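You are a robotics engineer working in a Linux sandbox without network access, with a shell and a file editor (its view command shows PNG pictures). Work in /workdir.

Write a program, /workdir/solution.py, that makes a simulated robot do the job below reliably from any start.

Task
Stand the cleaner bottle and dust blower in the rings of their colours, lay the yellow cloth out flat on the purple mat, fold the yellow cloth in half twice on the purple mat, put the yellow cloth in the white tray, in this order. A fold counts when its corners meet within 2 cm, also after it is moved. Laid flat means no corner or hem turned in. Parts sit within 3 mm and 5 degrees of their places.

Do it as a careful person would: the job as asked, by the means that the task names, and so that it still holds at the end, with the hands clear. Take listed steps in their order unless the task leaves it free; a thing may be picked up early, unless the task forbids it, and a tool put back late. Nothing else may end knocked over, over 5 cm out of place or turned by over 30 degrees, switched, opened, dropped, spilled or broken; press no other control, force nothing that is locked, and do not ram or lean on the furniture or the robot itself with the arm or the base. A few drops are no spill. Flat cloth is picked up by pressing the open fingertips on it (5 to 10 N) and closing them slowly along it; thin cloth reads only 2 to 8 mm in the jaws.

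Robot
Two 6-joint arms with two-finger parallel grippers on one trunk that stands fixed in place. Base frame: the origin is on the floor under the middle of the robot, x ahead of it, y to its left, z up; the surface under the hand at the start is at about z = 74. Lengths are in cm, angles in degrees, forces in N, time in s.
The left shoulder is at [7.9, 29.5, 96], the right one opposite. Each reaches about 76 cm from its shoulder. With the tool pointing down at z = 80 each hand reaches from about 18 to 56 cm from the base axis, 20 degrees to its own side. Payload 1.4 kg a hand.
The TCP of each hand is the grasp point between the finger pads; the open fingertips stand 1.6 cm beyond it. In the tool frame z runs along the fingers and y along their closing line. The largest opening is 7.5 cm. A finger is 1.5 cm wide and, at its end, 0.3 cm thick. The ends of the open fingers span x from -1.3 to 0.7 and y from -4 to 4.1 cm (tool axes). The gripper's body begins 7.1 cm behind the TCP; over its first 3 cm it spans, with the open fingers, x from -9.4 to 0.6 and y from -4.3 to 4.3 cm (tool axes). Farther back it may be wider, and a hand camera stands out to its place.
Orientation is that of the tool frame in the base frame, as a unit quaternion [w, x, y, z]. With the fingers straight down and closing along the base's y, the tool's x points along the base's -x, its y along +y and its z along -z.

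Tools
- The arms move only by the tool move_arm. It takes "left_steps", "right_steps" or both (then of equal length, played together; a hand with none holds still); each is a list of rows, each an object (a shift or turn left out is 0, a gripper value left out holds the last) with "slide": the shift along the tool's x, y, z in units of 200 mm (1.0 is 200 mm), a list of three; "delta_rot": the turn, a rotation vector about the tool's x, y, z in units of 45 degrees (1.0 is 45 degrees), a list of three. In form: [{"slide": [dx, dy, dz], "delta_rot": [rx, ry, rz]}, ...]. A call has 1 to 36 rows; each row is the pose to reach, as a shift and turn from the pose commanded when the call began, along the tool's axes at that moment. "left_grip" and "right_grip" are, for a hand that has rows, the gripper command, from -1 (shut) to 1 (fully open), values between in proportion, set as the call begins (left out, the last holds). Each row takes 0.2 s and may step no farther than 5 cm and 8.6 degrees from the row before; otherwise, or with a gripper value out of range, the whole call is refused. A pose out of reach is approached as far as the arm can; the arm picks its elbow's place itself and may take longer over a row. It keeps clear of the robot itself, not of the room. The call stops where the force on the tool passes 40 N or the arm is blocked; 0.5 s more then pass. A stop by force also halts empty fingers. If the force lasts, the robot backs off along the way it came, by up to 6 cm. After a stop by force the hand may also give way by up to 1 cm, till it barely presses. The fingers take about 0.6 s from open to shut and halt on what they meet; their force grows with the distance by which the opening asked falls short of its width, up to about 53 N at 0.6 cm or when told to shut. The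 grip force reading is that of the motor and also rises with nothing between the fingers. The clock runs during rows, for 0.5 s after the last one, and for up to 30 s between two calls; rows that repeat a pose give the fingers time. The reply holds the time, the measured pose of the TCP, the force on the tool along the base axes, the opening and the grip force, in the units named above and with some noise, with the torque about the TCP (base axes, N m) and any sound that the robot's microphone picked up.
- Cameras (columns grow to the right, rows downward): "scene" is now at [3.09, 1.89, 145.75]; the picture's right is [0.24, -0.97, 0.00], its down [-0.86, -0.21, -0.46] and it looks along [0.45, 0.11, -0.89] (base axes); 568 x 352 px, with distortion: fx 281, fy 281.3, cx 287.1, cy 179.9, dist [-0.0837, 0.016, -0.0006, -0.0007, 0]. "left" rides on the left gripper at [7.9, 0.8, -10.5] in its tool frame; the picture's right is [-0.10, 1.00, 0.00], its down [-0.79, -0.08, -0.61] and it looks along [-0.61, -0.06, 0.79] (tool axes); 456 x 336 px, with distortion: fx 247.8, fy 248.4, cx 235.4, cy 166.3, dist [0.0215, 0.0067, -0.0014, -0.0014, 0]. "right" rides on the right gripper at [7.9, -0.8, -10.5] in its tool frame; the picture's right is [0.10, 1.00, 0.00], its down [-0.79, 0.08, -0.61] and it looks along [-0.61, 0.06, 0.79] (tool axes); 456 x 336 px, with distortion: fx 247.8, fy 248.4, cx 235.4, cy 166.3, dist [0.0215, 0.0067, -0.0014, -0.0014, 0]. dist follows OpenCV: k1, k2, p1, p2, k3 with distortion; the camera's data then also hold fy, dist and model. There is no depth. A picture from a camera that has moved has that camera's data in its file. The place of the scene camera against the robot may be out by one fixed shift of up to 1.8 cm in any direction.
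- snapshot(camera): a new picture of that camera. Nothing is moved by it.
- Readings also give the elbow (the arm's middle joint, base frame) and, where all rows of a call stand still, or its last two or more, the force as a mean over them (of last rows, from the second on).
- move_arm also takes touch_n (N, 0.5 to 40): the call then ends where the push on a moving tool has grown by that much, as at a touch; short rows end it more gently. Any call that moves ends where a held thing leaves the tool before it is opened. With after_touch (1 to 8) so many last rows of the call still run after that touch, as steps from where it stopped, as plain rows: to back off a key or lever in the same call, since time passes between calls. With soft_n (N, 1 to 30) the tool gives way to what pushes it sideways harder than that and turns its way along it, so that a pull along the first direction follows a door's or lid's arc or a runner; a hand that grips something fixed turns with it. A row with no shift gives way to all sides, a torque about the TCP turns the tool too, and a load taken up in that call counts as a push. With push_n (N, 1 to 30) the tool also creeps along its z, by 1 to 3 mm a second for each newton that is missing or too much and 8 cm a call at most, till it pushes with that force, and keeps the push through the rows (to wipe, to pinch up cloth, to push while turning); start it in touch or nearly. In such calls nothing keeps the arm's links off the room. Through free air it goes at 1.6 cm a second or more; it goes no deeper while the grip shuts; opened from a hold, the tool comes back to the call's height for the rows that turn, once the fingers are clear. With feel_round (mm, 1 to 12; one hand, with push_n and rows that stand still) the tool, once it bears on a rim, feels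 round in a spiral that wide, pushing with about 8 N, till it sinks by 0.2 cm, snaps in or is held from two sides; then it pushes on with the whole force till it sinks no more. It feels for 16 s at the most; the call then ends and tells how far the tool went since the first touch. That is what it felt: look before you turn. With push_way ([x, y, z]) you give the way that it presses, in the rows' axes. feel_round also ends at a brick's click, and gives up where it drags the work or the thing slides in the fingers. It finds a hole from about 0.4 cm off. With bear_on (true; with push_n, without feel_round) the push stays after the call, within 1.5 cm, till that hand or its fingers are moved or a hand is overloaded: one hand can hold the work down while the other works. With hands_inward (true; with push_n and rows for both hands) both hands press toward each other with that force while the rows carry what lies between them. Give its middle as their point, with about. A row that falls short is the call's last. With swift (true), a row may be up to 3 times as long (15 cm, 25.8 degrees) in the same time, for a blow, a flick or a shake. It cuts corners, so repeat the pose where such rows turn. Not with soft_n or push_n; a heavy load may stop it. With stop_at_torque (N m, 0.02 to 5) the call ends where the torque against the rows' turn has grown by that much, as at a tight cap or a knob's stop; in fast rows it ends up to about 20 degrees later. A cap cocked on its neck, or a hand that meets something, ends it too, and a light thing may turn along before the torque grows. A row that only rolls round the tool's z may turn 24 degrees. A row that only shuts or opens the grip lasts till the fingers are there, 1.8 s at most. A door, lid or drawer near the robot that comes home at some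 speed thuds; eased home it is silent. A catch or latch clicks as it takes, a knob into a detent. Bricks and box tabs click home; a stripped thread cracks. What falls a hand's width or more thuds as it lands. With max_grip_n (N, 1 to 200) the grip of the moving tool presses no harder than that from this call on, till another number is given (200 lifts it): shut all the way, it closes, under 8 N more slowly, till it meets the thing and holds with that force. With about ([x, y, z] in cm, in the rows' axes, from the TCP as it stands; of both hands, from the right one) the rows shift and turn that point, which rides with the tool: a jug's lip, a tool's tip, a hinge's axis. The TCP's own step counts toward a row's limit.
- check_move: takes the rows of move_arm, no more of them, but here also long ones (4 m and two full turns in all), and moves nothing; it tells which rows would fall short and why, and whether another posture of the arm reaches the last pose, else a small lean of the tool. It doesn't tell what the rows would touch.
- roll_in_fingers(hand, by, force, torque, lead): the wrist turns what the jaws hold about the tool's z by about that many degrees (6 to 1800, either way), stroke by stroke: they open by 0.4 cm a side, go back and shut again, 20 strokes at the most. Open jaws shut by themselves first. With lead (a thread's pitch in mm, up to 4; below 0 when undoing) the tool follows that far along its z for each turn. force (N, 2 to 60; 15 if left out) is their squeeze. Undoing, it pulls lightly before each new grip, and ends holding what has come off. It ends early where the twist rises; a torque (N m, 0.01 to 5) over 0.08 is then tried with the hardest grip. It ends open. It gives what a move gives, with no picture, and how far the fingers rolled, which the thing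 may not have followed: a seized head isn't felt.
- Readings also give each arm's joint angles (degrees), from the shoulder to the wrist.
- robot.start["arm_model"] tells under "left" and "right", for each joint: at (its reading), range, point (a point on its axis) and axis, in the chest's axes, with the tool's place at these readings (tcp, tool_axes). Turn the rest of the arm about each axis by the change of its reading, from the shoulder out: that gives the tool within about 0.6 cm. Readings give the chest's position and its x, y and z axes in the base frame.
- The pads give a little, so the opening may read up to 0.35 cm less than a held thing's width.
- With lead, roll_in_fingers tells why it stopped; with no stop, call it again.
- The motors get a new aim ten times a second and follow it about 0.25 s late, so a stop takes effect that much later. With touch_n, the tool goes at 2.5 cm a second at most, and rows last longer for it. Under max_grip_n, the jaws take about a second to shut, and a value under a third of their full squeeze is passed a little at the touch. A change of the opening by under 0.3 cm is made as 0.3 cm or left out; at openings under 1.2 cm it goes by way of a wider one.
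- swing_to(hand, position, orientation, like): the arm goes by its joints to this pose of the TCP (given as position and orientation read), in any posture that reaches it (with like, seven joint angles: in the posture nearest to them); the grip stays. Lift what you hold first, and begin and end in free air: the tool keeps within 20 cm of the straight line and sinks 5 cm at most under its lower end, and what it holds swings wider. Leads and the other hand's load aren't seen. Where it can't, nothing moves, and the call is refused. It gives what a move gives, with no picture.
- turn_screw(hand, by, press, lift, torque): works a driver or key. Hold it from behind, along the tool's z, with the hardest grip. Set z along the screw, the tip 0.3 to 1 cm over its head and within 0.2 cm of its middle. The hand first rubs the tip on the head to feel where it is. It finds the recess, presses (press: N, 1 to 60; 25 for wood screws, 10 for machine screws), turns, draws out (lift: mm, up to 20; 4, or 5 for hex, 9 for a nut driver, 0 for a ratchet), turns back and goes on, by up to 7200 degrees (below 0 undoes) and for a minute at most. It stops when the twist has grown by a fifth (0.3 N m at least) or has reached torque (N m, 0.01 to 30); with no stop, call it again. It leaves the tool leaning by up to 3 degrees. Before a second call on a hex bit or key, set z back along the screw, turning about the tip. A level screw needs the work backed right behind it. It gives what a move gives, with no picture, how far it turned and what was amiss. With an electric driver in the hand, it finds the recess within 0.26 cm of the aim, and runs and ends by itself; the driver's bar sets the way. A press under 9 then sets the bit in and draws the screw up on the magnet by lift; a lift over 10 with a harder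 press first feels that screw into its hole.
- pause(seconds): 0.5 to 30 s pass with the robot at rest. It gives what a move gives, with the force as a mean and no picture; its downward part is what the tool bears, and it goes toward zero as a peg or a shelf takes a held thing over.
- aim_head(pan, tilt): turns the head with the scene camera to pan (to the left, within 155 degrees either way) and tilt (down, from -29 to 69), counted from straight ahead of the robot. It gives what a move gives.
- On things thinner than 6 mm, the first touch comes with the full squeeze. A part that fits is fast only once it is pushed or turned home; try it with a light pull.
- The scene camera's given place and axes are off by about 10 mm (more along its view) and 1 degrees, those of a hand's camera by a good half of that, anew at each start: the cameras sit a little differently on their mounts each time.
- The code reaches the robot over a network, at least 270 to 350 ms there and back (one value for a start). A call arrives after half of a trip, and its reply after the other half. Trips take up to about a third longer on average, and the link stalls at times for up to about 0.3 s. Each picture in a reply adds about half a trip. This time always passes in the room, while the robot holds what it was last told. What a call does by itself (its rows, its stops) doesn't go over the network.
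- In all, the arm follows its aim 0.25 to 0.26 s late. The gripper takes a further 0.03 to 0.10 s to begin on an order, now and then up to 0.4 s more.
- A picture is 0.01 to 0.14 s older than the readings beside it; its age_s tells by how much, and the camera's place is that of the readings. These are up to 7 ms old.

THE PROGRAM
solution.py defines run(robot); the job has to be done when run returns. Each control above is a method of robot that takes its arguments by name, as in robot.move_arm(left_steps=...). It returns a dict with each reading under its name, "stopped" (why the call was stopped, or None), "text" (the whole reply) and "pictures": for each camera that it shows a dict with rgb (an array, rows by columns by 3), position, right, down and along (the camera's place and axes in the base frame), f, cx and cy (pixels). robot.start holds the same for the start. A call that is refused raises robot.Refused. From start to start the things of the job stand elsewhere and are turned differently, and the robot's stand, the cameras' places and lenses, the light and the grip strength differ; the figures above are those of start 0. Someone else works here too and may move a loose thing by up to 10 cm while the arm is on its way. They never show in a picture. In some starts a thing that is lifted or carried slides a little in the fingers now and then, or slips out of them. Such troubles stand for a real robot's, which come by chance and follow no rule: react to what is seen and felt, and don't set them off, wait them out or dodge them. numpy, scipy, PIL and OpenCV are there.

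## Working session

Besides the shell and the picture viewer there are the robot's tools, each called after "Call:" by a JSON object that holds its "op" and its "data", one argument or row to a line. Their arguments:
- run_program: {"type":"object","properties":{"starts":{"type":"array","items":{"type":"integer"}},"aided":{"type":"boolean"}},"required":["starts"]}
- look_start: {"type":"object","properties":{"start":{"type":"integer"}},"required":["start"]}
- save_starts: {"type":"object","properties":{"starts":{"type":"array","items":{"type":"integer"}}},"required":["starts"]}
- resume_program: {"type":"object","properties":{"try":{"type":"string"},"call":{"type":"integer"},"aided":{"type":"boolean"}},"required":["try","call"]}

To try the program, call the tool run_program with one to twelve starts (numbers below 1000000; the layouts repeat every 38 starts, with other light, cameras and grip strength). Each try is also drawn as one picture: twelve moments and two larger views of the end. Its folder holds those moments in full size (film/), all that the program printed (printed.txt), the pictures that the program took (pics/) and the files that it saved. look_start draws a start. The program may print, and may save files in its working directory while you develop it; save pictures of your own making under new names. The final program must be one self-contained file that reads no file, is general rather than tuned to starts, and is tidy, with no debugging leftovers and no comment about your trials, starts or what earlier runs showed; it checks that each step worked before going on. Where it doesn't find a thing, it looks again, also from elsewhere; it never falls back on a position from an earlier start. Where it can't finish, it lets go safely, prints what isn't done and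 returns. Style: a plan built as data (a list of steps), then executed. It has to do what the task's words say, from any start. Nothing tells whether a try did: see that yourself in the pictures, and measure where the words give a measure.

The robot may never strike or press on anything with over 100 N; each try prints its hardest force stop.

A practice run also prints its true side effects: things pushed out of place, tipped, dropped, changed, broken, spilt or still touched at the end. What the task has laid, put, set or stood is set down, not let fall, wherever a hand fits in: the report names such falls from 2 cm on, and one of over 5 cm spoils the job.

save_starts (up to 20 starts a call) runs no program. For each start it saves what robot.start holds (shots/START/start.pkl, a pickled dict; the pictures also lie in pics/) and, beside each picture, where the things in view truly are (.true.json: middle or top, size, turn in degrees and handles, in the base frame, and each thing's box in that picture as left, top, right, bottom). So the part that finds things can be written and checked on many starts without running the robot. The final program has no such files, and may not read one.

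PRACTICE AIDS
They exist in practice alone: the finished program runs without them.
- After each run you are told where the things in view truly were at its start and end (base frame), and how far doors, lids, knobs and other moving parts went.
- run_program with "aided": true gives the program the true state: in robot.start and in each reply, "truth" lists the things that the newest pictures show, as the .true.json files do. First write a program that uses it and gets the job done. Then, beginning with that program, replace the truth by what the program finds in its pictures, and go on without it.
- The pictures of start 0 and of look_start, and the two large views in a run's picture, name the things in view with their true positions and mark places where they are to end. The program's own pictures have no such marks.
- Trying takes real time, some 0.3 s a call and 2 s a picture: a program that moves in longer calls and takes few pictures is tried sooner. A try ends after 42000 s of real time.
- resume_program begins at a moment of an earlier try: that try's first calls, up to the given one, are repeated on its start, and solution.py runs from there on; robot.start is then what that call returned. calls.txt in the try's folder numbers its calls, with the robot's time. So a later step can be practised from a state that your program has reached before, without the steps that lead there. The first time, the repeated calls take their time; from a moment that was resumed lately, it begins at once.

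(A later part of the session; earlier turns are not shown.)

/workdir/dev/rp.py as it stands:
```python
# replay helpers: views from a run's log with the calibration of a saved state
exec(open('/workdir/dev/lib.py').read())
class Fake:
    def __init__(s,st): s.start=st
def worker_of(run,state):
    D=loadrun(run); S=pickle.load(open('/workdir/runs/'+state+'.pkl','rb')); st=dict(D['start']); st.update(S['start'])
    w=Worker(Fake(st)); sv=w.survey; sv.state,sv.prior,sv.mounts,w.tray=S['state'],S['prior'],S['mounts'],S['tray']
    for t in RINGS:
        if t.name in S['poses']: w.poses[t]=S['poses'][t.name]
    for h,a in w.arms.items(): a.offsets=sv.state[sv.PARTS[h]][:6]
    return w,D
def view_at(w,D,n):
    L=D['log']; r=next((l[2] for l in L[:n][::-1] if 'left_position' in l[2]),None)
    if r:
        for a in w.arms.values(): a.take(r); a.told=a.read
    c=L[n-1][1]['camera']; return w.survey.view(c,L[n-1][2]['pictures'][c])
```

```bash
cd /workdir; for s in 1 2 3 5 8 10 12 16 21 23; do echo "--- $s $(grep '== FLAT' runs/151_start$s/dbg.txt | sed 's/.*top/top/')"; grep -E ">> strip" runs/151_start$s/dbg.txt | tail -1 | cut -d' ' -f3-;  grep -E ">> (pinched left|V|PACKET|TRAY|turn)|SETB|== (FOLD|TRAY)" runs/151_start$s/dbg.txt | cut -d' ' -f3- | grep -v "do not meet" | uniq | cut -c1-120; done
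```

```text
--- 1 top 1.5 (27.1 -17.3 0.3) (61.6 -15.6 1.5) (61.7 18.4 0.1) (26.2 18.2 0.1) sides [34.6 34.  35.5 35.5]
strip L [0.58 0.25] R [-0.61 -0.67] lens T 34.9 B 34.0 z [0.7 0.7 1.8 0.1]
pinched left L [0.65 0.18] R [-1.03  0.69] lens T 28.7 B 29.2 z [0.6 0.5 1.6 0.1]
V w180t45 max 1.96 (-0.0 0.0 0.1) (0.7 0.5 0.2) (1.2 0.4 0.2) (0.8 0.8 1.7)
V eq145 max 2.15 (-0.0 0.0 0.1) (0.9 0.4 0.1) (1.8 -0.5 0.1) (1.4 -0.0 1.7)
V w180t0 max 3.01 (-0.0 0.0 0.1) (0.7 2.1 0.1) (1.7 1.9 0.1) (1.4 2.2 1.6)
V drag max 2.01 (-0.0 0.0 0.1) (0.3 1.6 0.1) (1.1 0.6 0.2) (0.4 1.0 1.8)
V over max 2.05 (-0.0 0.0 0.1) (0.9 1.2 0.1) (1.7 -0.4 0.2) (1.1 0.3 1.8)
V yawp max 2.21 (-0.0 0.0 0.1) (1.2 0.5 0.1) (2.0 -0.9 0.1) (1.4 -0.4 1.6)
V yawm max 2.27 (-0.0 0.0 0.1) (-0.0 2.1 0.1) (1.3 1.0 0.3) (0.6 1.5 1.7)
V w165 max 2.01 (-0.0 0.0 0.1) (0.8 1.7 0.1) (1.6 0.3 0.2) (0.9 0.8 1.7)
V base max 2.08 (-0.0 0.0 0.1) (0.9 1.2 0.1) (1.9 -0.5 0.2) (1.2 0.1 1.8)
V wide max 1.98 (-0.0 0.0 0.1) (1.0 1.1 0.1) (1.7 -0.3 0.1) (1.1 0.3 1.7)
V eq145 max 1.96 (-0.0 0.0 0.2) (1.3 0.7 0.1) (1.8 -0.7 0.2) (1.2 -0.1 1.7)
PACKET max 1.99 (-0.0 0.0 0.2) (1.4 0.7 0.1) (1.9 -0.6 0.2) (1.3 -0.1 1.7)
FOLD BAD seen 2.05 longest 18.8 t=871
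turn top by [-0.91  0.7 ]
PACKET max 2.48 (-0.0 0.0 0.2) (1.3 0.8 0.1) (1.6 -0.5 0.3) (0.0 0.6 1.9)
FOLD BAD seen 2.45 longest 19.2 t=900
PACKET max 2.48 (-0.0 0.0 0.2) (1.3 0.8 0.1) (1.6 -0.5 0.3) (0.0 0.6 1.9)
TRAY max 2.44 (-0.0 0.0 0.5) (1.2 0.3 0.5) (1.4 -0.9 0.7) (0.1 0.1 2.5)
TRAY BAD seen 2.53 longest 19.6 t=949
--- 2 top 0.8 (60.5 -15.6 0.1) (25.4 -12.7 0.1) (27.6 22.4 0.1) (63.0 19.7 0.3) sides [35.2 35.2 35.5 35.4]
strip L [2.53 1.45] R [-0.64  1.75] lens T 35.3 B 35.5 z [0.5 0.1 0.8 0.1]
pinched left L [1.26 1.16] R [-0.54  1.95] lens T 30.4 B 31.2 z [0.3 0.1 0.6 0.1]
V eq145 max 8.42 (-0.0 0.0 0.1) (-0.2 0.8 0.2) (-3.2 4.5 0.4) (-6.0 5.9 0.3)
V w180t0 max 8.13 (-0.0 0.0 0.1) (0.2 0.4 0.3) (-2.7 4.2 0.5) (-5.7 5.8 0.3)
V drag max 8.49 (-0.0 0.0 0.1) (-0.1 0.8 0.2) (-2.9 4.4 0.6) (-5.9 6.1 0.3)
 !! SETBACK the yellow cloth did not come along carry<g<carry<vary
--- 3 top 0.6 (60.0 -18.6 0.3) (60.5 16.4 0.1) (25.4 17.0 0.1) (24.9 -18.4 0.3) sides [35.  35.1 35.4 35.1]
strip L [1.21 0.16] R [0.02 0.42] lens T 35.3 B 35.5 z [0.3 0.6 0.6 0.2]
pinched left L [0.93 0.16] R [ 0.14 -0.01] lens T 31.1 B 30.9 z [0.2 0.3 0.6 0.1]
V w180t0 max 3.97 (-0.0 0.0 0.1) (1.2 0.1 0.1) (3.3 2.2 0.1) (3.1 1.7 0.5)
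V drag max 2.06 (-0.0 0.0 0.1) (0.6 1.0 0.1) (1.8 1.0 0.1) (1.8 0.6 0.5)
V over max 1.87 (-0.0 0.0 0.1) (0.2 1.4 0.1) (1.4 1.2 0.4) (1.4 0.7 0.8)
V yawp max 2.43 (-0.0 0.0 0.1) (1.0 1.1 0.1) (2.2 0.9 0.1) (2.4 -0.2 0.5)
V yawm max 3.18 (-0.0 0.0 0.1) (0.2 1.7 0.1) (1.5 2.8 0.1) (1.5 2.1 0.5)
V w165 max 2.90 (-0.0 0.0 0.1) (0.7 1.5 0.1) (2.5 1.4 0.1) (2.3 0.6 0.5)
V w180t45 max 1.90 (-0.0 0.0 0.1) (0.4 1.6 0.1) (1.6 1.0 0.3) (1.6 0.3 0.7)
V eq145 max 2.70 (-0.0 0.0 0.1) (0.9 1.2 0.1) (2.6 0.7 0.1) (2.5 0.1 0.5)
V base max 3.09 (-0.0 0.0 0.1) (0.8 1.0 0.1) (2.7 1.5 0.1) (2.4 0.9 0.5)
V wide max 2.84 (-0.0 0.0 0.1) (0.8 1.2 0.1) (2.6 1.2 0.1) (2.3 0.4 0.5)
V w165 max 2.83 (-0.0 0.0 0.1) (0.7 1.2 0.1) (2.5 1.3 0.1) (2.3 0.4 0.5)
PACKET max 2.97 (-0.0 0.0 0.1) (0.8 1.1 0.1) (2.6 1.4 0.1) (2.5 0.6 0.4)
FOLD BAD seen 1.37 longest 19.0 t=724
turn top by [-2.18 -0.4 ]
PACKET max 2.77 (-0.0 0.0 0.1) (0.8 1.0 0.1) (2.5 1.2 0.1) (0.1 0.9 1.1)
FOLD BAD seen 2.80 longest 18.9 t=755
PACKET max 2.77 (-0.0 0.0 0.1) (0.8 1.0 0.1) (2.5 1.2 0.1) (0.1 0.9 1.1)
TRAY max 2.75 (-0.0 0.0 0.5) (0.6 0.7 0.6) (2.6 1.0 0.5) (1.3 0.9 1.0)
TRAY BAD seen 1.65 longest 19.7 t=808
--- 5 top 1.4 (27.8 15.8 1.1) (28.3 -18.9 1.3) (63.5 -18.3 0.1) (62.0 15.8 1.4) sides [34.7 35.2 34.2 34.2]
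strip L [0.34 1.49] R [0.35 0.5 ] lens T 35.0 B 34.0 z [1.4 0.1 1.6 0.3]
pinched left L [-0.37  1.25] R [ 1.06 -1.06] lens T 29.8 B 27.5 z [1.2 0.1 1.1 0.3]
V over max 2.81 (-0.0 0.0 0.1) (-0.1 1.4 0.9) (0.4 2.4 1.5) (-0.8 2.1 1.7)
V yawp max 2.29 (-0.0 0.0 0.1) (0.2 1.7 1.0) (1.1 1.5 1.4) (-0.1 1.2 1.5)
V yawm max 2.92 (-0.0 0.0 0.1) (-0.3 1.6 0.9) (0.1 2.5 1.6) (-0.9 2.0 1.7)
V w165 max 2.62 (-0.0 0.0 0.1) (0.1 1.5 0.9) (0.8 2.1 1.5) (-0.4 1.7 1.7)
V w180t45 max 2.09 (-0.0 0.0 0.1) (-0.2 1.4 1.2) (0.4 1.3 1.6) (-0.9 1.0 1.7)
V eq145 max 2.20 (-0.0 0.0 0.1) (0.1 1.0 1.0) (0.8 1.4 1.6) (-0.4 1.1 1.8)
V w180t0 max 3.33 (-0.0 0.0 0.1) (1.0 1.3 0.7) (1.6 2.7 1.2) (1.1 1.6 1.7)
V drag max 2.48 (-0.0 0.0 0.1) (0.1 1.5 1.0) (0.8 1.8 1.6) (-0.6 1.2 2.0)
V base max 2.96 (-0.0 0.0 0.1) (0.7 1.5 0.8) (1.3 2.2 1.5) (0.0 1.6 2.0)
V wide max 2.86 (-0.0 0.0 0.1) (1.1 1.4 0.8) (1.8 1.9 1.3) (0.5 1.1 1.9)
V eq145 max 2.44 (-0.0 0.0 0.1) (0.4 1.4 0.9) (1.2 1.6 1.5) (-0.2 1.3 1.9)
PACKET max 2.39 (-0.0 0.0 0.1) (0.4 1.4 0.9) (1.1 1.7 1.4) (-0.2 1.3 1.8)
FOLD BAD seen 2.42 longest 18.7 t=1075
turn top by [-0.23 -0.76]
PACKET max 2.39 (-0.0 0.0 0.1) (0.4 1.4 0.9) (1.1 1.7 1.4) (-0.3 1.0 1.6)
FOLD BAD seen 2.49 longest 18.7 t=1103
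PACKET max 2.39 (-0.0 0.0 0.1) (0.4 1.4 0.9) (1.1 1.7 1.4) (-0.3 1.0 1.6)
TRAY max 1.85 (-0.0 0.0 0.5) (0.1 0.9 1.6) (0.4 1.0 2.0) (-0.7 0.7 1.9)
TRAY BAD seen 2.16 longest 18.7 t=1152
--- 8 top 1.8 (63.1 -14.8 0.1) (61.8 20.0 1.8) (26.7 20.1 0.1) (27.7 -15.5 0.1) sides [34.9 35.1 35.6 35.4]
strip L [-0.86  2.31] R [-1.63  1.22] lens T 35.3 B 34.2 z [0.4 0.1 0.1 0.1]
pinched left L [-1.22  1.87] R [-1.49  2.31] lens T 29.4 B 29.9 z [0.5 0.1 0.1 0.1]
V w165 max 4.32 (-0.0 0.0 0.2) (0.1 -2.4 0.8) (4.1 -1.0 1.2) (1.6 0.5 1.5)
V w180t45 max 3.68 (-0.0 0.0 0.4) (-0.8 -2.0 0.6) (2.7 -1.2 1.4) (0.3 0.7 1.1)
V eq145 max 4.53 (-0.0 0.0 0.3) (0.1 -2.1 0.5) (4.3 -1.3 0.6) (1.5 0.7 0.6)
V w180t0 max 5.36 (-0.0 0.0 0.2) (0.2 -2.1 0.4) (5.2 -1.3 0.2) (3.0 0.1 0.1)
V drag max 2.99 (-0.0 0.0 0.3) (-0.9 -1.8 0.5) (1.9 -1.0 1.2) (-0.3 0.7 0.6)
V over max 3.56 (-0.0 0.0 0.3) (-0.8 -1.7 0.6) (1.7 -0.8 1.7) (-1.0 1.3 0.7)
V yawp max 3.58 (-0.0 0.0 0.3) (-0.3 -2.4 0.6) (2.8 -1.7 1.4) (0.2 0.7 1.0)
V yawm max 3.63 (-0.0 0.0 0.2) (0.6 -1.8 0.5) (3.4 0.2 0.8) (0.0 1.4 0.4)
V base max 4.12 (-0.0 0.0 0.2) (0.1 -1.9 0.4) (4.0 -1.0 0.7) (1.0 0.9 0.3)
V wide max 3.67 (-0.0 0.0 0.2) (0.2 -2.1 0.6) (3.4 -1.0 1.3) (0.4 0.9 0.8)
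V eq145 max 3.57 (-0.0 0.0 0.3) (-0.5 -2.0 0.5) (2.9 -0.9 0.8) (-0.0 1.0 0.4)
PACKET max 3.76 (-0.0 0.0 0.3) (-0.5 -1.9 0.4) (3.2 -1.0 0.6) (0.3 1.0 0.3)
FOLD BAD seen 3.14 longest 19.1 t=756
turn top by [-1.99 -0.93]
PACKET max 3.75 (-0.0 0.0 0.3) (-0.5 -1.9 0.5) (3.2 -1.0 0.6) (0.3 1.0 0.3)
FOLD BAD seen 3.13 longest 19.1 t=780
PACKET max 3.75 (-0.0 0.0 0.3) (-0.5 -1.9 0.5) (3.2 -1.0 0.6) (0.3 1.0 0.3)
TRAY max 3.66 (-0.0 0.0 0.7) (-1.4 -2.0 1.0) (2.1 -1.4 1.9) (-0.5 0.7 1.4)
TRAY BAD seen 3.07 longest 20.1 t=829
--- 10 top 1.2 (63.9 -12.9 0.3) (28.7 -17.0 1.2) (24.5 17.9 0.8) (59.5 21.9 0.1) sides [35.4 35.2 35.2 35.1]
strip L [ 1.33 -0.22] R [1.06 0.59] lens T 34.8 B 35.6 z [1.  0.5 1.8 0.7]
pinched left L [0.79 0.14] R [1.32 0.45] lens T 28.9 B 29.2 z [0.9 0.5 1.9 0.8]
V eq145 max 2.33 (-0.0 0.0 0.1) (1.0 1.1 0.1) (0.8 1.8 0.7) (0.4 0.4 2.2)
V w180t0 max 3.19 (-0.0 0.0 0.1) (1.1 2.0 0.1) (0.9 3.0 0.7) (0.5 1.6 2.1)
V drag max 3.01 (-0.0 0.0 0.1) (0.3 1.6 0.1) (-0.3 1.3 1.0) (-0.5 -0.3 2.3)
 !! SETBACK the yellow cloth did not come along carry<g<carry<vary
--- 12 top 1.6 (64.0 -16.1 0.1) (28.8 -19.3 0.3) (26.1 15.4 1.1) (58.7 18.3 1.6) sides [35.4 34.8 32.8 34.8]
strip L [-0.09  1.56] R [0.06 0.08] lens T 35.0 B 33.5 z [1.9 0.1 0.6 0.2]
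pinched left L [-0.84  0.91] R [ 0.25 -0.17] lens T 28.2 B 27.1 z [2.  0.1 0.8 0.2]
V drag max 4.11 (-0.0 0.0 0.1) (-0.2 -3.5 0.8) (2.4 -0.4 0.1) (1.1 0.2 0.5)
V over max 3.27 (-0.0 0.0 0.1) (0.3 -3.1 1.1) (1.5 -1.1 1.5) (0.3 -0.9 2.0)
V yawp max 3.96 (-0.0 0.0 0.1) (-0.4 -3.4 0.4) (2.7 -2.9 0.2) (2.4 -2.7 0.7)
V yawm max 2.58 (-0.0 0.0 0.1) (0.2 -2.3 0.5) (2.3 -0.8 0.5) (2.0 -0.6 1.2)
V w165 max 3.17 (-0.0 0.0 0.1) (0.0 -2.7 0.4) (2.6 -1.7 0.3) (2.4 -1.6 0.8)
V w180t45 max 2.75 (-0.0 0.0 0.1) (0.1 -2.3 1.1) (1.9 -1.3 1.6) (0.8 -1.2 2.3)
V eq145 max 3.32 (-0.0 0.0 0.1) (-0.1 -2.8 0.4) (2.6 -2.1 0.4) (2.4 -2.1 0.8)
V w180t0 max 4.89 (-0.0 0.0 0.1) (-0.2 -2.7 0.5) (3.2 -2.0 0.2) (4.2 -2.5 0.3)
V base max 5.21 (-0.0 0.0 0.1) (-0.2 -2.9 0.5) (3.1 -2.5 0.2) (4.1 -3.1 0.4)
V wide max 3.67 (-0.0 0.0 0.1) (-0.1 -2.9 0.4) (2.9 -1.9 0.2) (3.1 -1.9 0.6)
V eq145 max 3.64 (-0.0 0.0 0.1) (-0.2 -2.8 0.4) (2.9 -2.1 0.2) (2.9 -2.1 0.6)
 !! SETBACK the yellow cloth does not lie folded twice on the mat lying<lying<lying<fold_twice
PACKET max 3.93 (-0.0 0.0 0.1) (-0.1 -2.7 0.5) (3.1 -2.2 0.2) (3.3 -2.2 0.6)
--- 16 top 1.0 (60.4 -19.8 0.2) (60.5 15.1 0.3) (26.1 16.6 0.1) (25.0 -18.9 0.3) sides [34.9 34.4 35.5 35.4]
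strip L [0.99 0.99] R [0.41 0.75] lens T 35.5 B 35.2 z [0.1 0.1 0.4 0.1]
pinched left L [1.22 1.19] R [0.32 0.54] lens T 32.1 B 31.5 z [0.1 0.1 0.4 0.1]
V w165 max 3.84 (-0.0 0.0 0.1) (0.1 0.3 0.3) (3.6 -1.2 0.1) (0.7 0.5 0.6)
V w180t45 max 4.04 (-0.0 0.0 0.2) (-0.1 0.3 0.5) (3.5 -1.5 0.1) (0.5 -0.1 0.5)
V eq145 max 3.98 (-0.0 0.0 0.1) (0.4 -0.1 0.3) (3.7 -1.6 0.1) (0.4 0.4 0.5)
V w180t0 max 4.10 (-0.0 0.0 0.1) (0.7 -0.4 0.2) (4.0 -0.9 0.1) (1.0 0.6 0.3)
V drag max 3.64 (-0.0 0.0 0.1) (0.5 -0.1 0.4) (3.5 -1.0 0.1) (0.3 0.6 0.4)
V over max 22.41 (-0.0 0.0 0.1) (7.4 -17.9 0.4) (10.3 -19.9 0.1) (-0.1 -0.2 0.3)
V yawp max 22.79 (-0.0 0.0 0.2) (2.6 -19.0 0.3) (6.7 -21.8 0.4) (0.2 -0.8 0.2)
V yawm max 26.85 (-0.0 0.0 0.1) (8.4 -22.9 0.1) (12.6 -23.7 0.8) (0.9 -0.1 0.1)
V base max 28.39 (-0.0 0.0 0.1) (5.8 -25.9 0.1) (7.3 -27.4 0.7) (0.7 -0.6 0.2)
V wide max 27.22 (-0.0 0.0 0.1) (4.5 -23.4 0.1) (7.9 -26.0 0.1) (0.3 -0.2 0.2)
V eq145 max 28.36 (-0.0 0.0 0.1) (0.9 -24.7 0.1) (7.5 -27.3 1.2) (0.2 -0.3 0.2)
 !! SETBACK the yellow cloth does not lie folded twice on the mat lying<lying<lying<fold_twice
PACKET max 28.47 (-0.0 0.0 0.1) (0.7 -24.9 0.1) (7.2 -27.5 1.2) (0.1 -0.2 0.2)
--- 21 top 1.1 (62.2 -17.6 0.2) (28.2 -18.0 0.1) (25.7 16.0 0.9) (60.0 15.8 1.1) sides [34.  34.  34.3 33.5]
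strip L [0.15 1.63] R [0.97 0.6 ] lens T 34.8 B 33.8 z [1.3 0.1 0.3 0.1]
pinched left L [-0.58  1.36] R [0.76 0.8 ] lens T 28.7 B 28.1 z [1.1 0.1 0.3 0.1]
 !! SETBACK the yellow cloth did not come along carry<g<carry<vary
--- 23 top 0.7 (60.9 -17.9 0.3) (25.4 -18.3 0.5) (24.9 17.1 0.5) (60.4 16.9 0.1) sides [35.5 35.4 35.5 34.8]
strip L [1.74 0.85] R [-0.33  0.75] lens T 35.3 B 35.1 z [0.9 0.1 1.1 0.5]
pinched left L [1.84 0.76] R [-0.49  1.68] lens T 30.3 B 31.2 z [0.8 0.1 0.9 0.3]
V yawm max 7.06 (-0.0 0.0 0.1) (-0.2 4.0 0.1) (-0.9 7.0 0.2) (-2.6 5.5 1.3)
V w165 max 5.34 (-0.0 0.0 0.1) (1.0 2.6 0.1) (0.8 5.3 0.3) (-1.2 4.0 1.2)
V w180t45 max 5.22 (-0.0 0.0 0.1) (0.8 2.8 0.1) (0.3 5.2 0.5) (-1.7 3.8 1.4)
V eq145 max 4.58 (-0.0 0.0 0.1) (1.3 2.5 0.1) (0.7 4.5 0.5) (-1.1 3.2 1.4)
V w180t0 max 5.38 (-0.0 0.0 0.1) (1.8 2.9 0.1) (1.7 5.1 0.4) (-0.1 3.8 1.3)
V drag max 5.72 (-0.0 0.0 0.1) (0.7 3.4 0.1) (0.4 5.7 0.3) (-1.8 3.9 1.5)
V over max 5.61 (-0.0 0.0 0.1) (0.7 3.4 0.1) (0.2 5.6 0.4) (-2.0 3.8 1.4)
V yawp max 4.09 (-0.0 0.0 0.1) (2.5 1.0 0.1) (2.7 3.1 0.3) (0.4 1.4 1.5)
V base max 4.75 (-0.0 0.0 0.1) (1.1 2.9 0.1) (0.8 4.7 0.4) (-1.1 3.6 1.2)
V wide max 4.73 (-0.0 0.0 0.1) (1.4 2.8 0.1) (0.8 4.6 0.5) (-1.1 3.6 1.2)
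V w165 max 4.90 (-0.0 0.0 0.1) (0.8 2.9 0.1) (0.4 4.9 0.5) (-1.5 3.8 1.2)
PACKET max 4.88 (-0.0 0.0 0.1) (0.9 3.0 0.1) (0.5 4.8 0.5) (-1.3 4.0 1.2)
FOLD BAD seen 2.87 longest 19.1 t=775
turn top by [ 0.87 -2.93]
PACKET max 3.85 (-0.0 0.0 0.1) (0.9 2.9 0.1) (1.5 3.5 0.5) (0.2 1.7 1.2)
FOLD BAD seen 3.12 longest 18.7 t=805
PACKET max 3.85 (-0.0 0.0 0.1) (0.9 2.9 0.1) (1.5 3.5 0.5) (0.2 1.7 1.2)
TRAY max 3.80 (-0.0 0.0 0.5) (0.8 2.8 0.5) (1.1 3.6 1.0) (-0.3 2.0 1.4)
TRAY BAD seen 2.97 longest 19.8 t=857
```

```bash
cd /workdir && for s in 2 23 16 3 8 21; do echo "--- $s"; sed -n '/-- fold_once/,/>> hung/p' runs/151_start$s/dbg.txt | grep -E "middle|hem miss|notch|shut|misses|side miss|>> strip|lying folded|>> hung" | cut -c1-190; done; python dev/g7.py 151
```

```text
--- 2
[225]    middle left along 0.34 in -0.16 true along 0.37
[227]    middle right along 2.14 in 0.24 true along 0.29
[249]    lying folded ang [100.  80. 105.  98.] tipsides [19.6 36.4 17.6 35.1] sides [19.7 36.7 18.1 36.8] ragged 1.2 blunt [1.4 0.2 0.4 0.4] mid [42.3  0.1] yaw 47
[249] >> strip L [-0.82  2.56] R [-4.59  2.57] lens T 35.2 B 35.0 z [0.2 0.1 0.1 0.2]
[251]    misses L 2.49 R 4.81
[266]    lying folded ang [120.  95. 102.  98.] tipsides [18.6 36.  17.6 35.3] sides [18.2 36.5 17.8 37.1] ragged 1.3 blunt [1.6 0.1 0.3 0.4] mid [44.9  2.2] yaw 50
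[266] >> strip L [-0.35  1.62] R [-2.67  1.86] lens T 35.2 B 35.3 z [0.2 0.1 0.1 0.1]
[268]    misses L 1.81 R 1.73
[281]    lying folded ang [118.  93. 103.  97.] tipsides [17.5 36.3 17.6 35.5] sides [17.6 36.5 18.  36.4] ragged 0.6 blunt [0.9 0.1 0.4 0.3] mid [45.9  2.8] yaw 53
[281] >> strip L [-0.28  0.91] R [-1.63  1.42] lens T 35.0 B 35.5 z [0.3 0.1 0.6 0.1]
[283]    misses L 2.20 R 0.67
[299]    lying folded ang [110.  94. 105. 125.] tipsides [17.1 36.  18.1 35.3] sides [17.9 36.4 18.2 37.2] ragged 1.3 blunt [0.8 0.  0.4 1.6] mid [46.1  3.4] yaw 54
[299] >> strip L [2.48 1.52] R [-0.54  1.95] lens T 35.1 B 35.4 z [0.4 0.1 0.7 0.1]
[301]    misses L -0.52 R -0.28
[318]    lying folded ang [110.  93. 103. 122.] tipsides [16.7 36.3 17.5 35.4] sides [17.8 36.3 17.9 36.6] ragged 0.8 blunt [0.7 0.1 0.3 1.1] mid [46.2  3.2] yaw 54
[318] >> strip L [2.53 1.45] R [-0.64  1.75] lens T 35.3 B 35.5 z [0.5 0.1 0.8 0.1]
[320]    misses L -0.32 R -0.23
[324]    side miss -0.30
[326]    lying folded ang [111.  94. 103. 121.] tipsides [16.5 36.2 17.5 35.6] sides [17.8 36.3 17.9 36.6] ragged 0.8 blunt [0.8 0.1 0.3 1.1] mid [46.2  3.2] yaw 54
[326] >> strip L [2.53 1.45] R [-0.64  1.75] lens T 35.3 B 35.5 z [0.5 0.1 0.8 0.1]
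[328]    middle left along -0.21 in -0.23 true along -0.77
[335]    middle right along 1.80 in -0.91 true along -0.02
[342]    notch -0.88 sides [-0.73 -0.92]
[344]    hem miss -0.83 
[351]    notch 0.39 sides [0.35 0.22]
[353]    hem miss 0.28 
[360]    notch 1.52 sides [0.32 0.19]
[366]    shut left [51.13 13.39 -0.08] gap 0.29 right [40.56  1.23  0.49] gap 0.32
[371] >> hung eq145 max 10.16 (-0.0 0.0 3.1) (1.3 1.2 3.6) (2.6 4.3 7.2) (3.5 5.5 10.9)
--- 23
[201]    middle left along -0.18 in -0.15 true along -0.21
[203]    middle right along -0.00 in -0.06 true along 0.11
[225]    lying folded ang [100.  88. 102. 105.] tipsides [17.2 35.7 17.7 35.4] sides [18.1 35.5 18.1 35.9] ragged 0.8 blunt [0.6 0.1 0.3 0.6] mid [41.6  4.4] yaw 50
[225] >> strip L [-1.24  0.41] R [-1.61  0.23] lens T 35.4 B 35.3 z [0.5 0.1 1.1 0.4]
[227]    misses L 2.48 R 1.53
[242]    lying folded ang [100.  98. 101. 114.] tipsides [16.8 35.4 17.6 35. ] sides [17.8 35.9 17.7 36.2] ragged 0.8 blunt [0.6 0.3 0.3 1.1] mid [42.5  5.7] yaw 50
[242] >> strip L [1.43 0.77] R [-0.47  0.9 ] lens T 35.3 B 35.3 z [0.8 0.1 1.1 0.5]
[244]    misses L 0.28 R 0.42
[260]    lying folded ang [ 99.  95. 102. 113.] tipsides [17.  35.6 17.6 34.8] sides [17.9 35.9 17.9 36.2] ragged 0.9 blunt [0.6 0.1 0.4 1.2] mid [42.9  6. ] yaw 51
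[260] >> strip L [1.74 0.85] R [-0.33  0.75] lens T 35.3 B 35.1 z [0.9 0.1 1.1 0.5]
[262]    misses L -0.12 R 0.32
[266]    side miss -0.10
[268]    lying folded ang [ 99.  92. 102. 113.] tipsides [17.2 35.4 17.8 34.8] sides [17.8 35.9 17.9 36.3] ragged 0.9 blunt [0.6 0.1 0.3 1.1] mid [42.9  6. ] yaw 51
[268] >> strip L [1.74 0.85] R [-0.33  0.75] lens T 35.3 B 35.1 z [0.9 0.1 1.1 0.5]
[270]    middle left along -0.56 in -0.09 true along -0.45
[277]    middle right along 0.16 in -0.06 true along -0.05
[284]    notch 0.78 sides [-0.1  -0.31]
[290]    shut left [47.25 11.34 -0.06] gap 0.21 right [38.27  0.89  0.42] gap 0.22
[295] >> hung yawm max 7.36 (-0.0 0.0 5.2) (1.6 2.9 5.3) (4.0 5.4 6.1) (5.4 4.0 8.2)
--- 16
[194]    middle left along 0.11 in -0.50 true along -0.36
[196]    middle right along -0.02 in 0.20 true along 0.16
[218]    lying folded ang [ 98.  82. 101.  96.] tipsides [17.6 36.1 17.4 35.6] sides [18.2 35.9 17.7 35.8] ragged 0.6 blunt [0.7 0.3 0.3 0.2] mid [42.   4.4] yaw 51
[218] >> strip L [-0.79  0.64] R [-0.9  0.3] lens T 35.6 B 35.3 z [0.1 0.1 0.4 0.1]
[220]    misses L 1.59 R 1.75
[234]    lying folded ang [102.  88.  97.  98.] tipsides [17.4 36.2 16.7 35.2] sides [18.1 36.2 17.4 35.4] ragged 0.4 blunt [0.7 0.2 0.3 0.5] mid [42.6  5.1] yaw 50
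[234] >> strip L [-0.2   0.23] R [1.08 0.28] lens T 35.3 B 35.3 z [0.2 0.1 0.4 0.1]
[236]    misses L 0.83 R -0.83
[252]    lying folded ang [101.  93. 100.  96.] tipsides [17.1 35.9 16.9 35.3] sides [17.9 36.2 17.4 35.4] ragged 0.4 blunt [0.6 0.1 0.4 0.4] mid [42.5  5.2] yaw 50
[252] >> strip L [-0.26  0.3 ] R [0.4  0.61] lens T 35.0 B 35.3 z [0.2 0.1 0.4 0.1]
[254]    misses L 0.73 R -0.18
[274]    lying folded ang [101.  92. 100. 118.] tipsides [17.3 35.9 17.1 34.9] sides [17.8 36.1 17.8 36.1] ragged 0.8 blunt [0.6 0.1 0.3 1.1] mid [42.4  5.3] yaw 50
[274] >> strip L [0.99 0.99] R [0.41 0.75] lens T 35.5 B 35.2 z [0.1 0.1 0.4 0.1]
[276]    misses L -0.07 R -0.23
[280]    side miss 0.35
[282]    lying folded ang [101.  92. 100. 118.] tipsides [17.3 35.9 17.1 34.9] sides [17.8 36.1 17.8 36.1] ragged 0.8 blunt [0.6 0.1 0.3 1.1] mid [42.4  5.3] yaw 50
[282] >> strip L [0.99 0.99] R [0.41 0.75] lens T 35.5 B 35.2 z [0.1 0.1 0.4 0.1]
[284]    middle left along 0.01 in 0.06 true along 0.37
[291]    middle right along 0.54 in 0.09 true along -0.12
[298]    notch 1.02 sides [0.5  0.12]
[304]    shut left [46.89 11.15 -0.01] gap 0.17 right [37.49  0.16  0.22] gap 0.26
[309] >> hung w165 max 3.72 (-0.0 0.0 4.8) (1.0 0.7 5.3) (1.6 -1.5 2.3) (1.5 -0.1 5.3)
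--- 3
[188]    middle left along -0.21 in -0.37 true along -0.20
[190]    middle right along -0.10 in 0.20 true along 0.18
[212]    lying folded ang [100.  89. 100. 101.] tipsides [17.5 35.7 17.5 35.1] sides [18.  35.9 17.7 35.7] ragged 0.5 blunt [0.5 0.1 0.4 0.3] mid [41.8  4.2] yaw 49
[212] >> strip L [-0.5  -0.03] R [-1.04  0.3 ] lens T 35.3 B 35.6 z [0.1 0.1 0.3 0.1]
[214]    misses L 1.70 R 1.30
[229]    lying folded ang [105. 103.  99.  99.] tipsides [17.  35.4 17.1 35.3] sides [17.7 36.2 17.7 35.6] ragged 0.6 blunt [0.8 0.3 0.4 0.4] mid [42.4  5. ] yaw 47
[229] >> strip L [-0.15 -0.28] R [0.5  0.05] lens T 35.2 B 35.5 z [0.3 0.3 0.6 0.2]
[231]    misses L 0.93 R -0.23
[249]    lying folded ang [103.  92.  99. 105.] tipsides [17.3 35.6 17.1 35.1] sides [17.6 36.  17.9 35.7] ragged 0.7 blunt [0.8 0.1 0.3 0.7] mid [42.3  5.1] yaw 47
[249] >> strip L [1.21 0.16] R [0.02 0.42] lens T 35.3 B 35.5 z [0.3 0.6 0.6 0.2]
[251]    misses L -0.52 R 0.07
[255]    side miss 0.35
[257]    lying folded ang [103.  92.  99. 106.] tipsides [17.3 35.6 17.1 35.1] sides [17.6 36.  17.9 35.7] ragged 0.7 blunt [0.8 0.1 0.4 0.7] mid [42.3  5.1] yaw 47
[257] >> strip L [1.21 0.16] R [0.02 0.42] lens T 35.3 B 35.5 z [0.3 0.6 0.6 0.2]
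[259]    middle left along -0.14 in 0.03 true along 0.45
[266]    middle right along 0.39 in 0.14 true along -0.01
[273]    notch 2.02 sides [0.34 0.08]
[279]    shut left [47.23 10.84  0.02] gap 0.17 right [37.65  0.36  0.17] gap 0.31
[284] >> hung w180t0 max 3.89 (-0.0 0.0 5.9) (-0.3 1.0 5.7) (0.7 0.8 4.4) (3.3 -0.3 5.0)
--- 8
[212]    middle left along 0.27 in 0.23 true along -0.31
[214]    middle right along -0.01 in 0.22 true along -0.06
[236]    lying folded ang [120.  90. 104. 121.] tipsides [16.6 35.3 14.9 36.8] sides [18.2 34.9 17.1 37.5] ragged 1.6 blunt [1.2 0.  0.1 2.5] mid [41.3  0.7] yaw 50
[236] >> strip L [0.59 3.08] R [-1.25  1.7 ] lens T 35.6 B 34.1 z [0.1 0.1 0.1 0.1]
[238]    misses L -0.47 R -0.28
[253]    lying folded ang [121.  89. 101. 121.] tipsides [16.7 35.3 15.3 36.4] sides [18.  34.8 17.4 37. ] ragged 1.4 blunt [1.2 0.1 0.1 2.1] mid [41.5  0.6] yaw 50
[253] >> strip L [0.3  2.82] R [-1.33  1.63] lens T 35.4 B 34.2 z [0.1 0.1 0.1 0.1]
[255]    misses L -0.17 R -0.43
[271]    lying folded ang [121.  86. 101. 111.] tipsides [17.8 35.2 16.3 35. ] sides [17.9 35.1 17.4 36.5] ragged 0.9 blunt [1.3 0.2 0.2 1. ] mid [41.4  0.5] yaw 49
[271] >> strip L [-0.86  2.31] R [-1.63  1.22] lens T 35.3 B 34.2 z [0.4 0.1 0.1 0.1]
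[273]    misses L 0.28 R -0.13
[277]    side miss -0.25
[279]    lying folded ang [122.  90. 101. 111.] tipsides [17.6 35.4 16.2 35. ] sides [17.9 35.1 17.4 36.5] ragged 0.9 blunt [1.3 0.1 0.2 1. ] mid [41.4  0.5] yaw 49
[279] >> strip L [-0.86  2.31] R [-1.63  1.22] lens T 35.3 B 34.2 z [0.4 0.1 0.1 0.1]
[281]    middle left along 0.05 in 0.96 true along 0.82
[287]    middle right along 0.49 in 0.32 true along -0.29
[294]    notch 0.71 sides [-0.08 -0.21]
[300]    shut left [45.47  8.88  0.87] gap 0.20 right [37.55 -0.49  0.37] gap 0.27
[305] >> hung w165 max 3.51 (-0.0 0.0 6.4) (0.7 -1.4 8.1) (1.6 -0.5 5.1) (1.1 1.4 8.0)
--- 21
[255]    middle left along -0.31 in -0.24 true along -0.55
[257]    middle right along 0.03 in 0.39 true along -0.80
[279]    lying folded ang [123.  91. 105. 108.] tipsides [16.2 35.9 17.3 35.6] sides [18.1 36.1 18.1 35.6] ragged 0.9 blunt [1.3 0.2 0.6 0.6] mid [44.2  3.9] yaw 48
[279] >> strip L [-2.59  1.66] R [0.44 0.84] lens T 34.4 B 33.4 z [0.9 0.1 0.3 0.1]
[281]    misses L 2.48 R 1.61
[296]    lying folded ang [118.  95. 104. 119.] tipsides [17.1 35.9 16.8 34.4] sides [17.5 36.3 17.6 35.4] ragged 0.5 blunt [0.8 0.2 0.5 0.8] mid [45.1  5.2] yaw 45
[296] >> strip L [-1.16  1.24] R [1.05 0.38] lens T 34.6 B 33.7 z [1.2 0.1 0.2 0.1]
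[298]    misses L 1.28 R -0.38
[315]    lying folded ang [107.  96. 101. 129.] tipsides [17.3 35.6 16.4 34.8] sides [17.4 35.9 18.1 35.4] ragged 0.9 blunt [0.7 0.3 0.5 1.3] mid [45.1  5.5] yaw 44
[315] >> strip L [0.15 1.63] R [0.97 0.6 ] lens T 34.8 B 33.8 z [1.3 0.1 0.3 0.1]
[317]    misses L -0.17 R -0.18
[321]    side miss 0.20
[323]    lying folded ang [106.  95. 100. 129.] tipsides [17.3 35.6 16.4 34.9] sides [17.4 36.  18.1 35.4] ragged 0.8 blunt [0.6 0.3 0.5 1.3] mid [45.1  5.5] yaw 44
[323] >> strip L [0.15 1.63] R [0.97 0.6 ] lens T 34.8 B 33.8 z [1.3 0.1 0.3 0.1]
[325]    middle left along 0.24 in 0.07 true along 0.98
[332]    middle right along 0.94 in -0.06 true along -0.21
[339]    notch -0.59 sides [-0.65 -1.1 ]
[341]    hem miss -0.88 
[348]    notch 0.25 sides [ 0.33 -0.12]
[350]    hem miss 0.10 PUSH
[358]    hem miss 0.10 
[365]    notch 0.94 sides [0.59 0.13]
[371]    shut left [50.34 10.44 -0.26] gap 0.26 right [39.43 -0.09  0.34] gap 0.00
[383]    shut left [50.32 10.4  -0.25] gap 0.26 right [40.13  0.68  0.42] gap 0.59
151_start1 [273] 4 l0.08 r0.16 | l ask  2.6 T  2.1 B  0.8 (side ask  0.4 T  0.5 B  0.0) | r ask  1.4 T  1.1 B  0.5 (side ask  0.4 T  0.7 B  0.7)
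151_start10 [355] 2 l-0.19 r-0.00 | l ask  3.4 T  3.0 B  2.4 (side ask  0.5 T  0.9 B  0.8) | r ask  0.5 T  0.4 B -0.1 (side ask  0.5 T  1.1 B  1.0)
151_start10 [375] 2 l0.16 r-0.11 | l ask  1.6 T  0.0 B  0.0 (side ask  0.2 T  0.0 B  0.0) | r ask -0.6 T -0.3 B  0.0 (side ask  0.7 T  0.4 B  0.0)
151_start10 [391] 2 l-0.03 r-0.04 | l ask  1.6 T  1.3 B  0.0 (side ask  0.1 T  0.5 B  0.0) | r ask  0.0 T  0.1 B  0.0 (side ask  0.1 T  0.1 B  0.0)
151_start12 [283] 2 l0.07 r0.32 | l ask  6.9 T  5.9 B  3.5 (side ask  1.8 T  3.1 B  1.7) | r ask  1.7 T  1.0 B  0.4 (side ask  1.4 T  3.2 B  2.1)
151_start12 [300] 2 l0.11 r0.32 | l ask  2.9 T  2.6 B  0.1 (side ask  0.6 T  0.5 B  0.0) | r ask  1.1 T  1.3 B  0.1 (side ask  0.6 T  0.7 B  0.2)
151_start12 [317] 2 l0.01 r0.31 | l ask  1.5 T  1.1 B  0.1 (side ask  0.2 T  0.4 B  0.1) | r ask -0.2 T -0.1 B  0.0 (side ask  0.2 T  0.2 B  0.0)
151_start16 [234] 2 l0.11 r0.03 | l ask  2.2 T  1.4 B  0.8 (side ask  0.4 T -0.3 B  0.1) | r ask  1.8 T  2.0 B  0.0 (side ask  0.3 T  0.1 B  0.1)
151_start16 [252] 2 l0.40 r0.43 | l ask  1.4 T -0.1 B  0.0 (side ask  0.3 T  0.1 B  0.0) | r ask -1.1 T -0.7 B  0.0 (side ask  0.8 T  0.3 B  0.0)
151_start16 [274] 2 l-0.05 r0.06 | l ask  1.3 T  1.3 B  0.0 (side ask  0.2 T  0.7 B  0.0) | r ask -0.4 T -0.1 B -0.1 (side ask  0.2 T  0.2 B  0.1)
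151_start2 [266] 2 l-0.10 r0.15 | l ask  3.0 T  2.1 B  1.7 (side ask -0.1 T -1.3 B -0.4) | r ask  4.9 T  5.0 B  3.1 (side ask -0.2 T -1.5 B -0.6)
151_start2 [281] 2 l0.40 r0.23 | l ask  2.4 T -0.1 B -0.1 (side ask  0.3 T -1.1 B -0.3) | r ask  1.8 T  2.0 B  1.0 (side ask  0.3 T -1.0 B -0.5)
151_start2 [299] 2 l-0.12 r0.29 | l ask  2.8 T  2.8 B  0.1 (side ask  0.3 T  0.5 B -0.1) | r ask  0.7 T  1.1 B  0.0 (side ask  0.4 T  0.5 B  0.0)
151_start2 [318] 2 l0.37 r-0.03 | l ask -0.8 T  0.1 B  0.0 (side ask -0.1 T -0.1 B  0.0) | r ask -0.5 T -0.2 B -0.1 (side ask -0.1 T -0.3 B -0.1)
151_start21 [296] 4 l-0.05 r0.25 | l ask  3.0 T  2.7 B  1.3 (side ask  0.6 T  0.3 B  0.7) | r ask  1.6 T  0.6 B -0.1 (side ask  0.6 T -0.0 B  0.5)
151_start21 [315] 4 l-0.09 r0.20 | l ask  1.9 T  1.6 B  0.3 (side ask  0.3 T  0.5 B  0.2) | r ask -0.6 T -0.2 B -0.1 (side ask  0.8 T  0.3 B  0.1)
151_start23 [242] 4 l-0.14 r-0.05 | l ask  3.1 T  2.9 B  0.2 (side ask  0.5 T  0.4 B  0.0) | r ask  1.6 T  1.6 B  0.4 (side ask  0.6 T  0.6 B -0.0)
151_start23 [260] 4 l-0.14 r-0.01 | l ask  0.9 T  0.4 B  0.1 (side ask  0.1 T -0.2 B -0.3) | r ask  0.5 T  0.8 B  0.7 (side ask  0.0 T -0.2 B -0.1)
151_start3 [229] 4 l0.04 r0.05 | l ask  2.3 T  1.5 B  1.2 (side ask  0.4 T  0.1 B  0.3) | r ask  1.4 T  1.6 B  0.0 (side ask  0.4 T  0.2 B  0.4)
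151_start3 [249] 4 l0.04 r-0.02 | l ask  1.6 T  1.5 B  0.1 (side ask  0.2 T  0.4 B -0.0) | r ask -0.5 T -0.5 B  0.0 (side ask  0.6 T  0.4 B  0.0)
151_start5 [337] 4 l-0.07 r0.16 | l ask  2.5 T  2.3 B  1.8 (side ask  0.5 T -0.2 B  0.5) | r ask  1.6 T  2.2 B -0.1 (side ask  0.5 T  0.1 B  0.7)
151_start5 [356] 4 l-0.08 r0.06 | l ask  1.8 T  1.5 B  0.7 (side ask  0.3 T  0.9 B  0.1) | r ask -0.6 T -0.4 B -0.1 (side ask  0.8 T  0.6 B  0.1)
151_start5 [377] 4 l-0.11 r0.05 | l ask  1.1 T  0.7 B  0.0 (side ask  0.2 T  0.4 B  0.0) | r ask -0.6 T -0.3 B  0.1 (side ask  0.4 T  0.3 B  0.1)
151_start8 [253] 2 l0.80 r0.34 | l ask -0.7 T -0.4 B -0.1 (side ask -0.1 T -0.2 B  0.1) | r ask -0.6 T -0.1 B  0.0 (side ask -0.1 T -0.1 B  0.0)
151_start8 [271] 2 l0.60 r0.39 | l ask -0.4 T -1.2 B  0.0 (side ask  0.0 T -0.5 B  0.0) | r ask -0.6 T -0.3 B  0.0 (side ask  0.1 T -0.4 B  0.0)
```

```bash
cd /workdir && python dev/tv.py x.85 c6 151_start{2,23,16,3,8,21,1,10,5} layers
```

```text
(no output)
```

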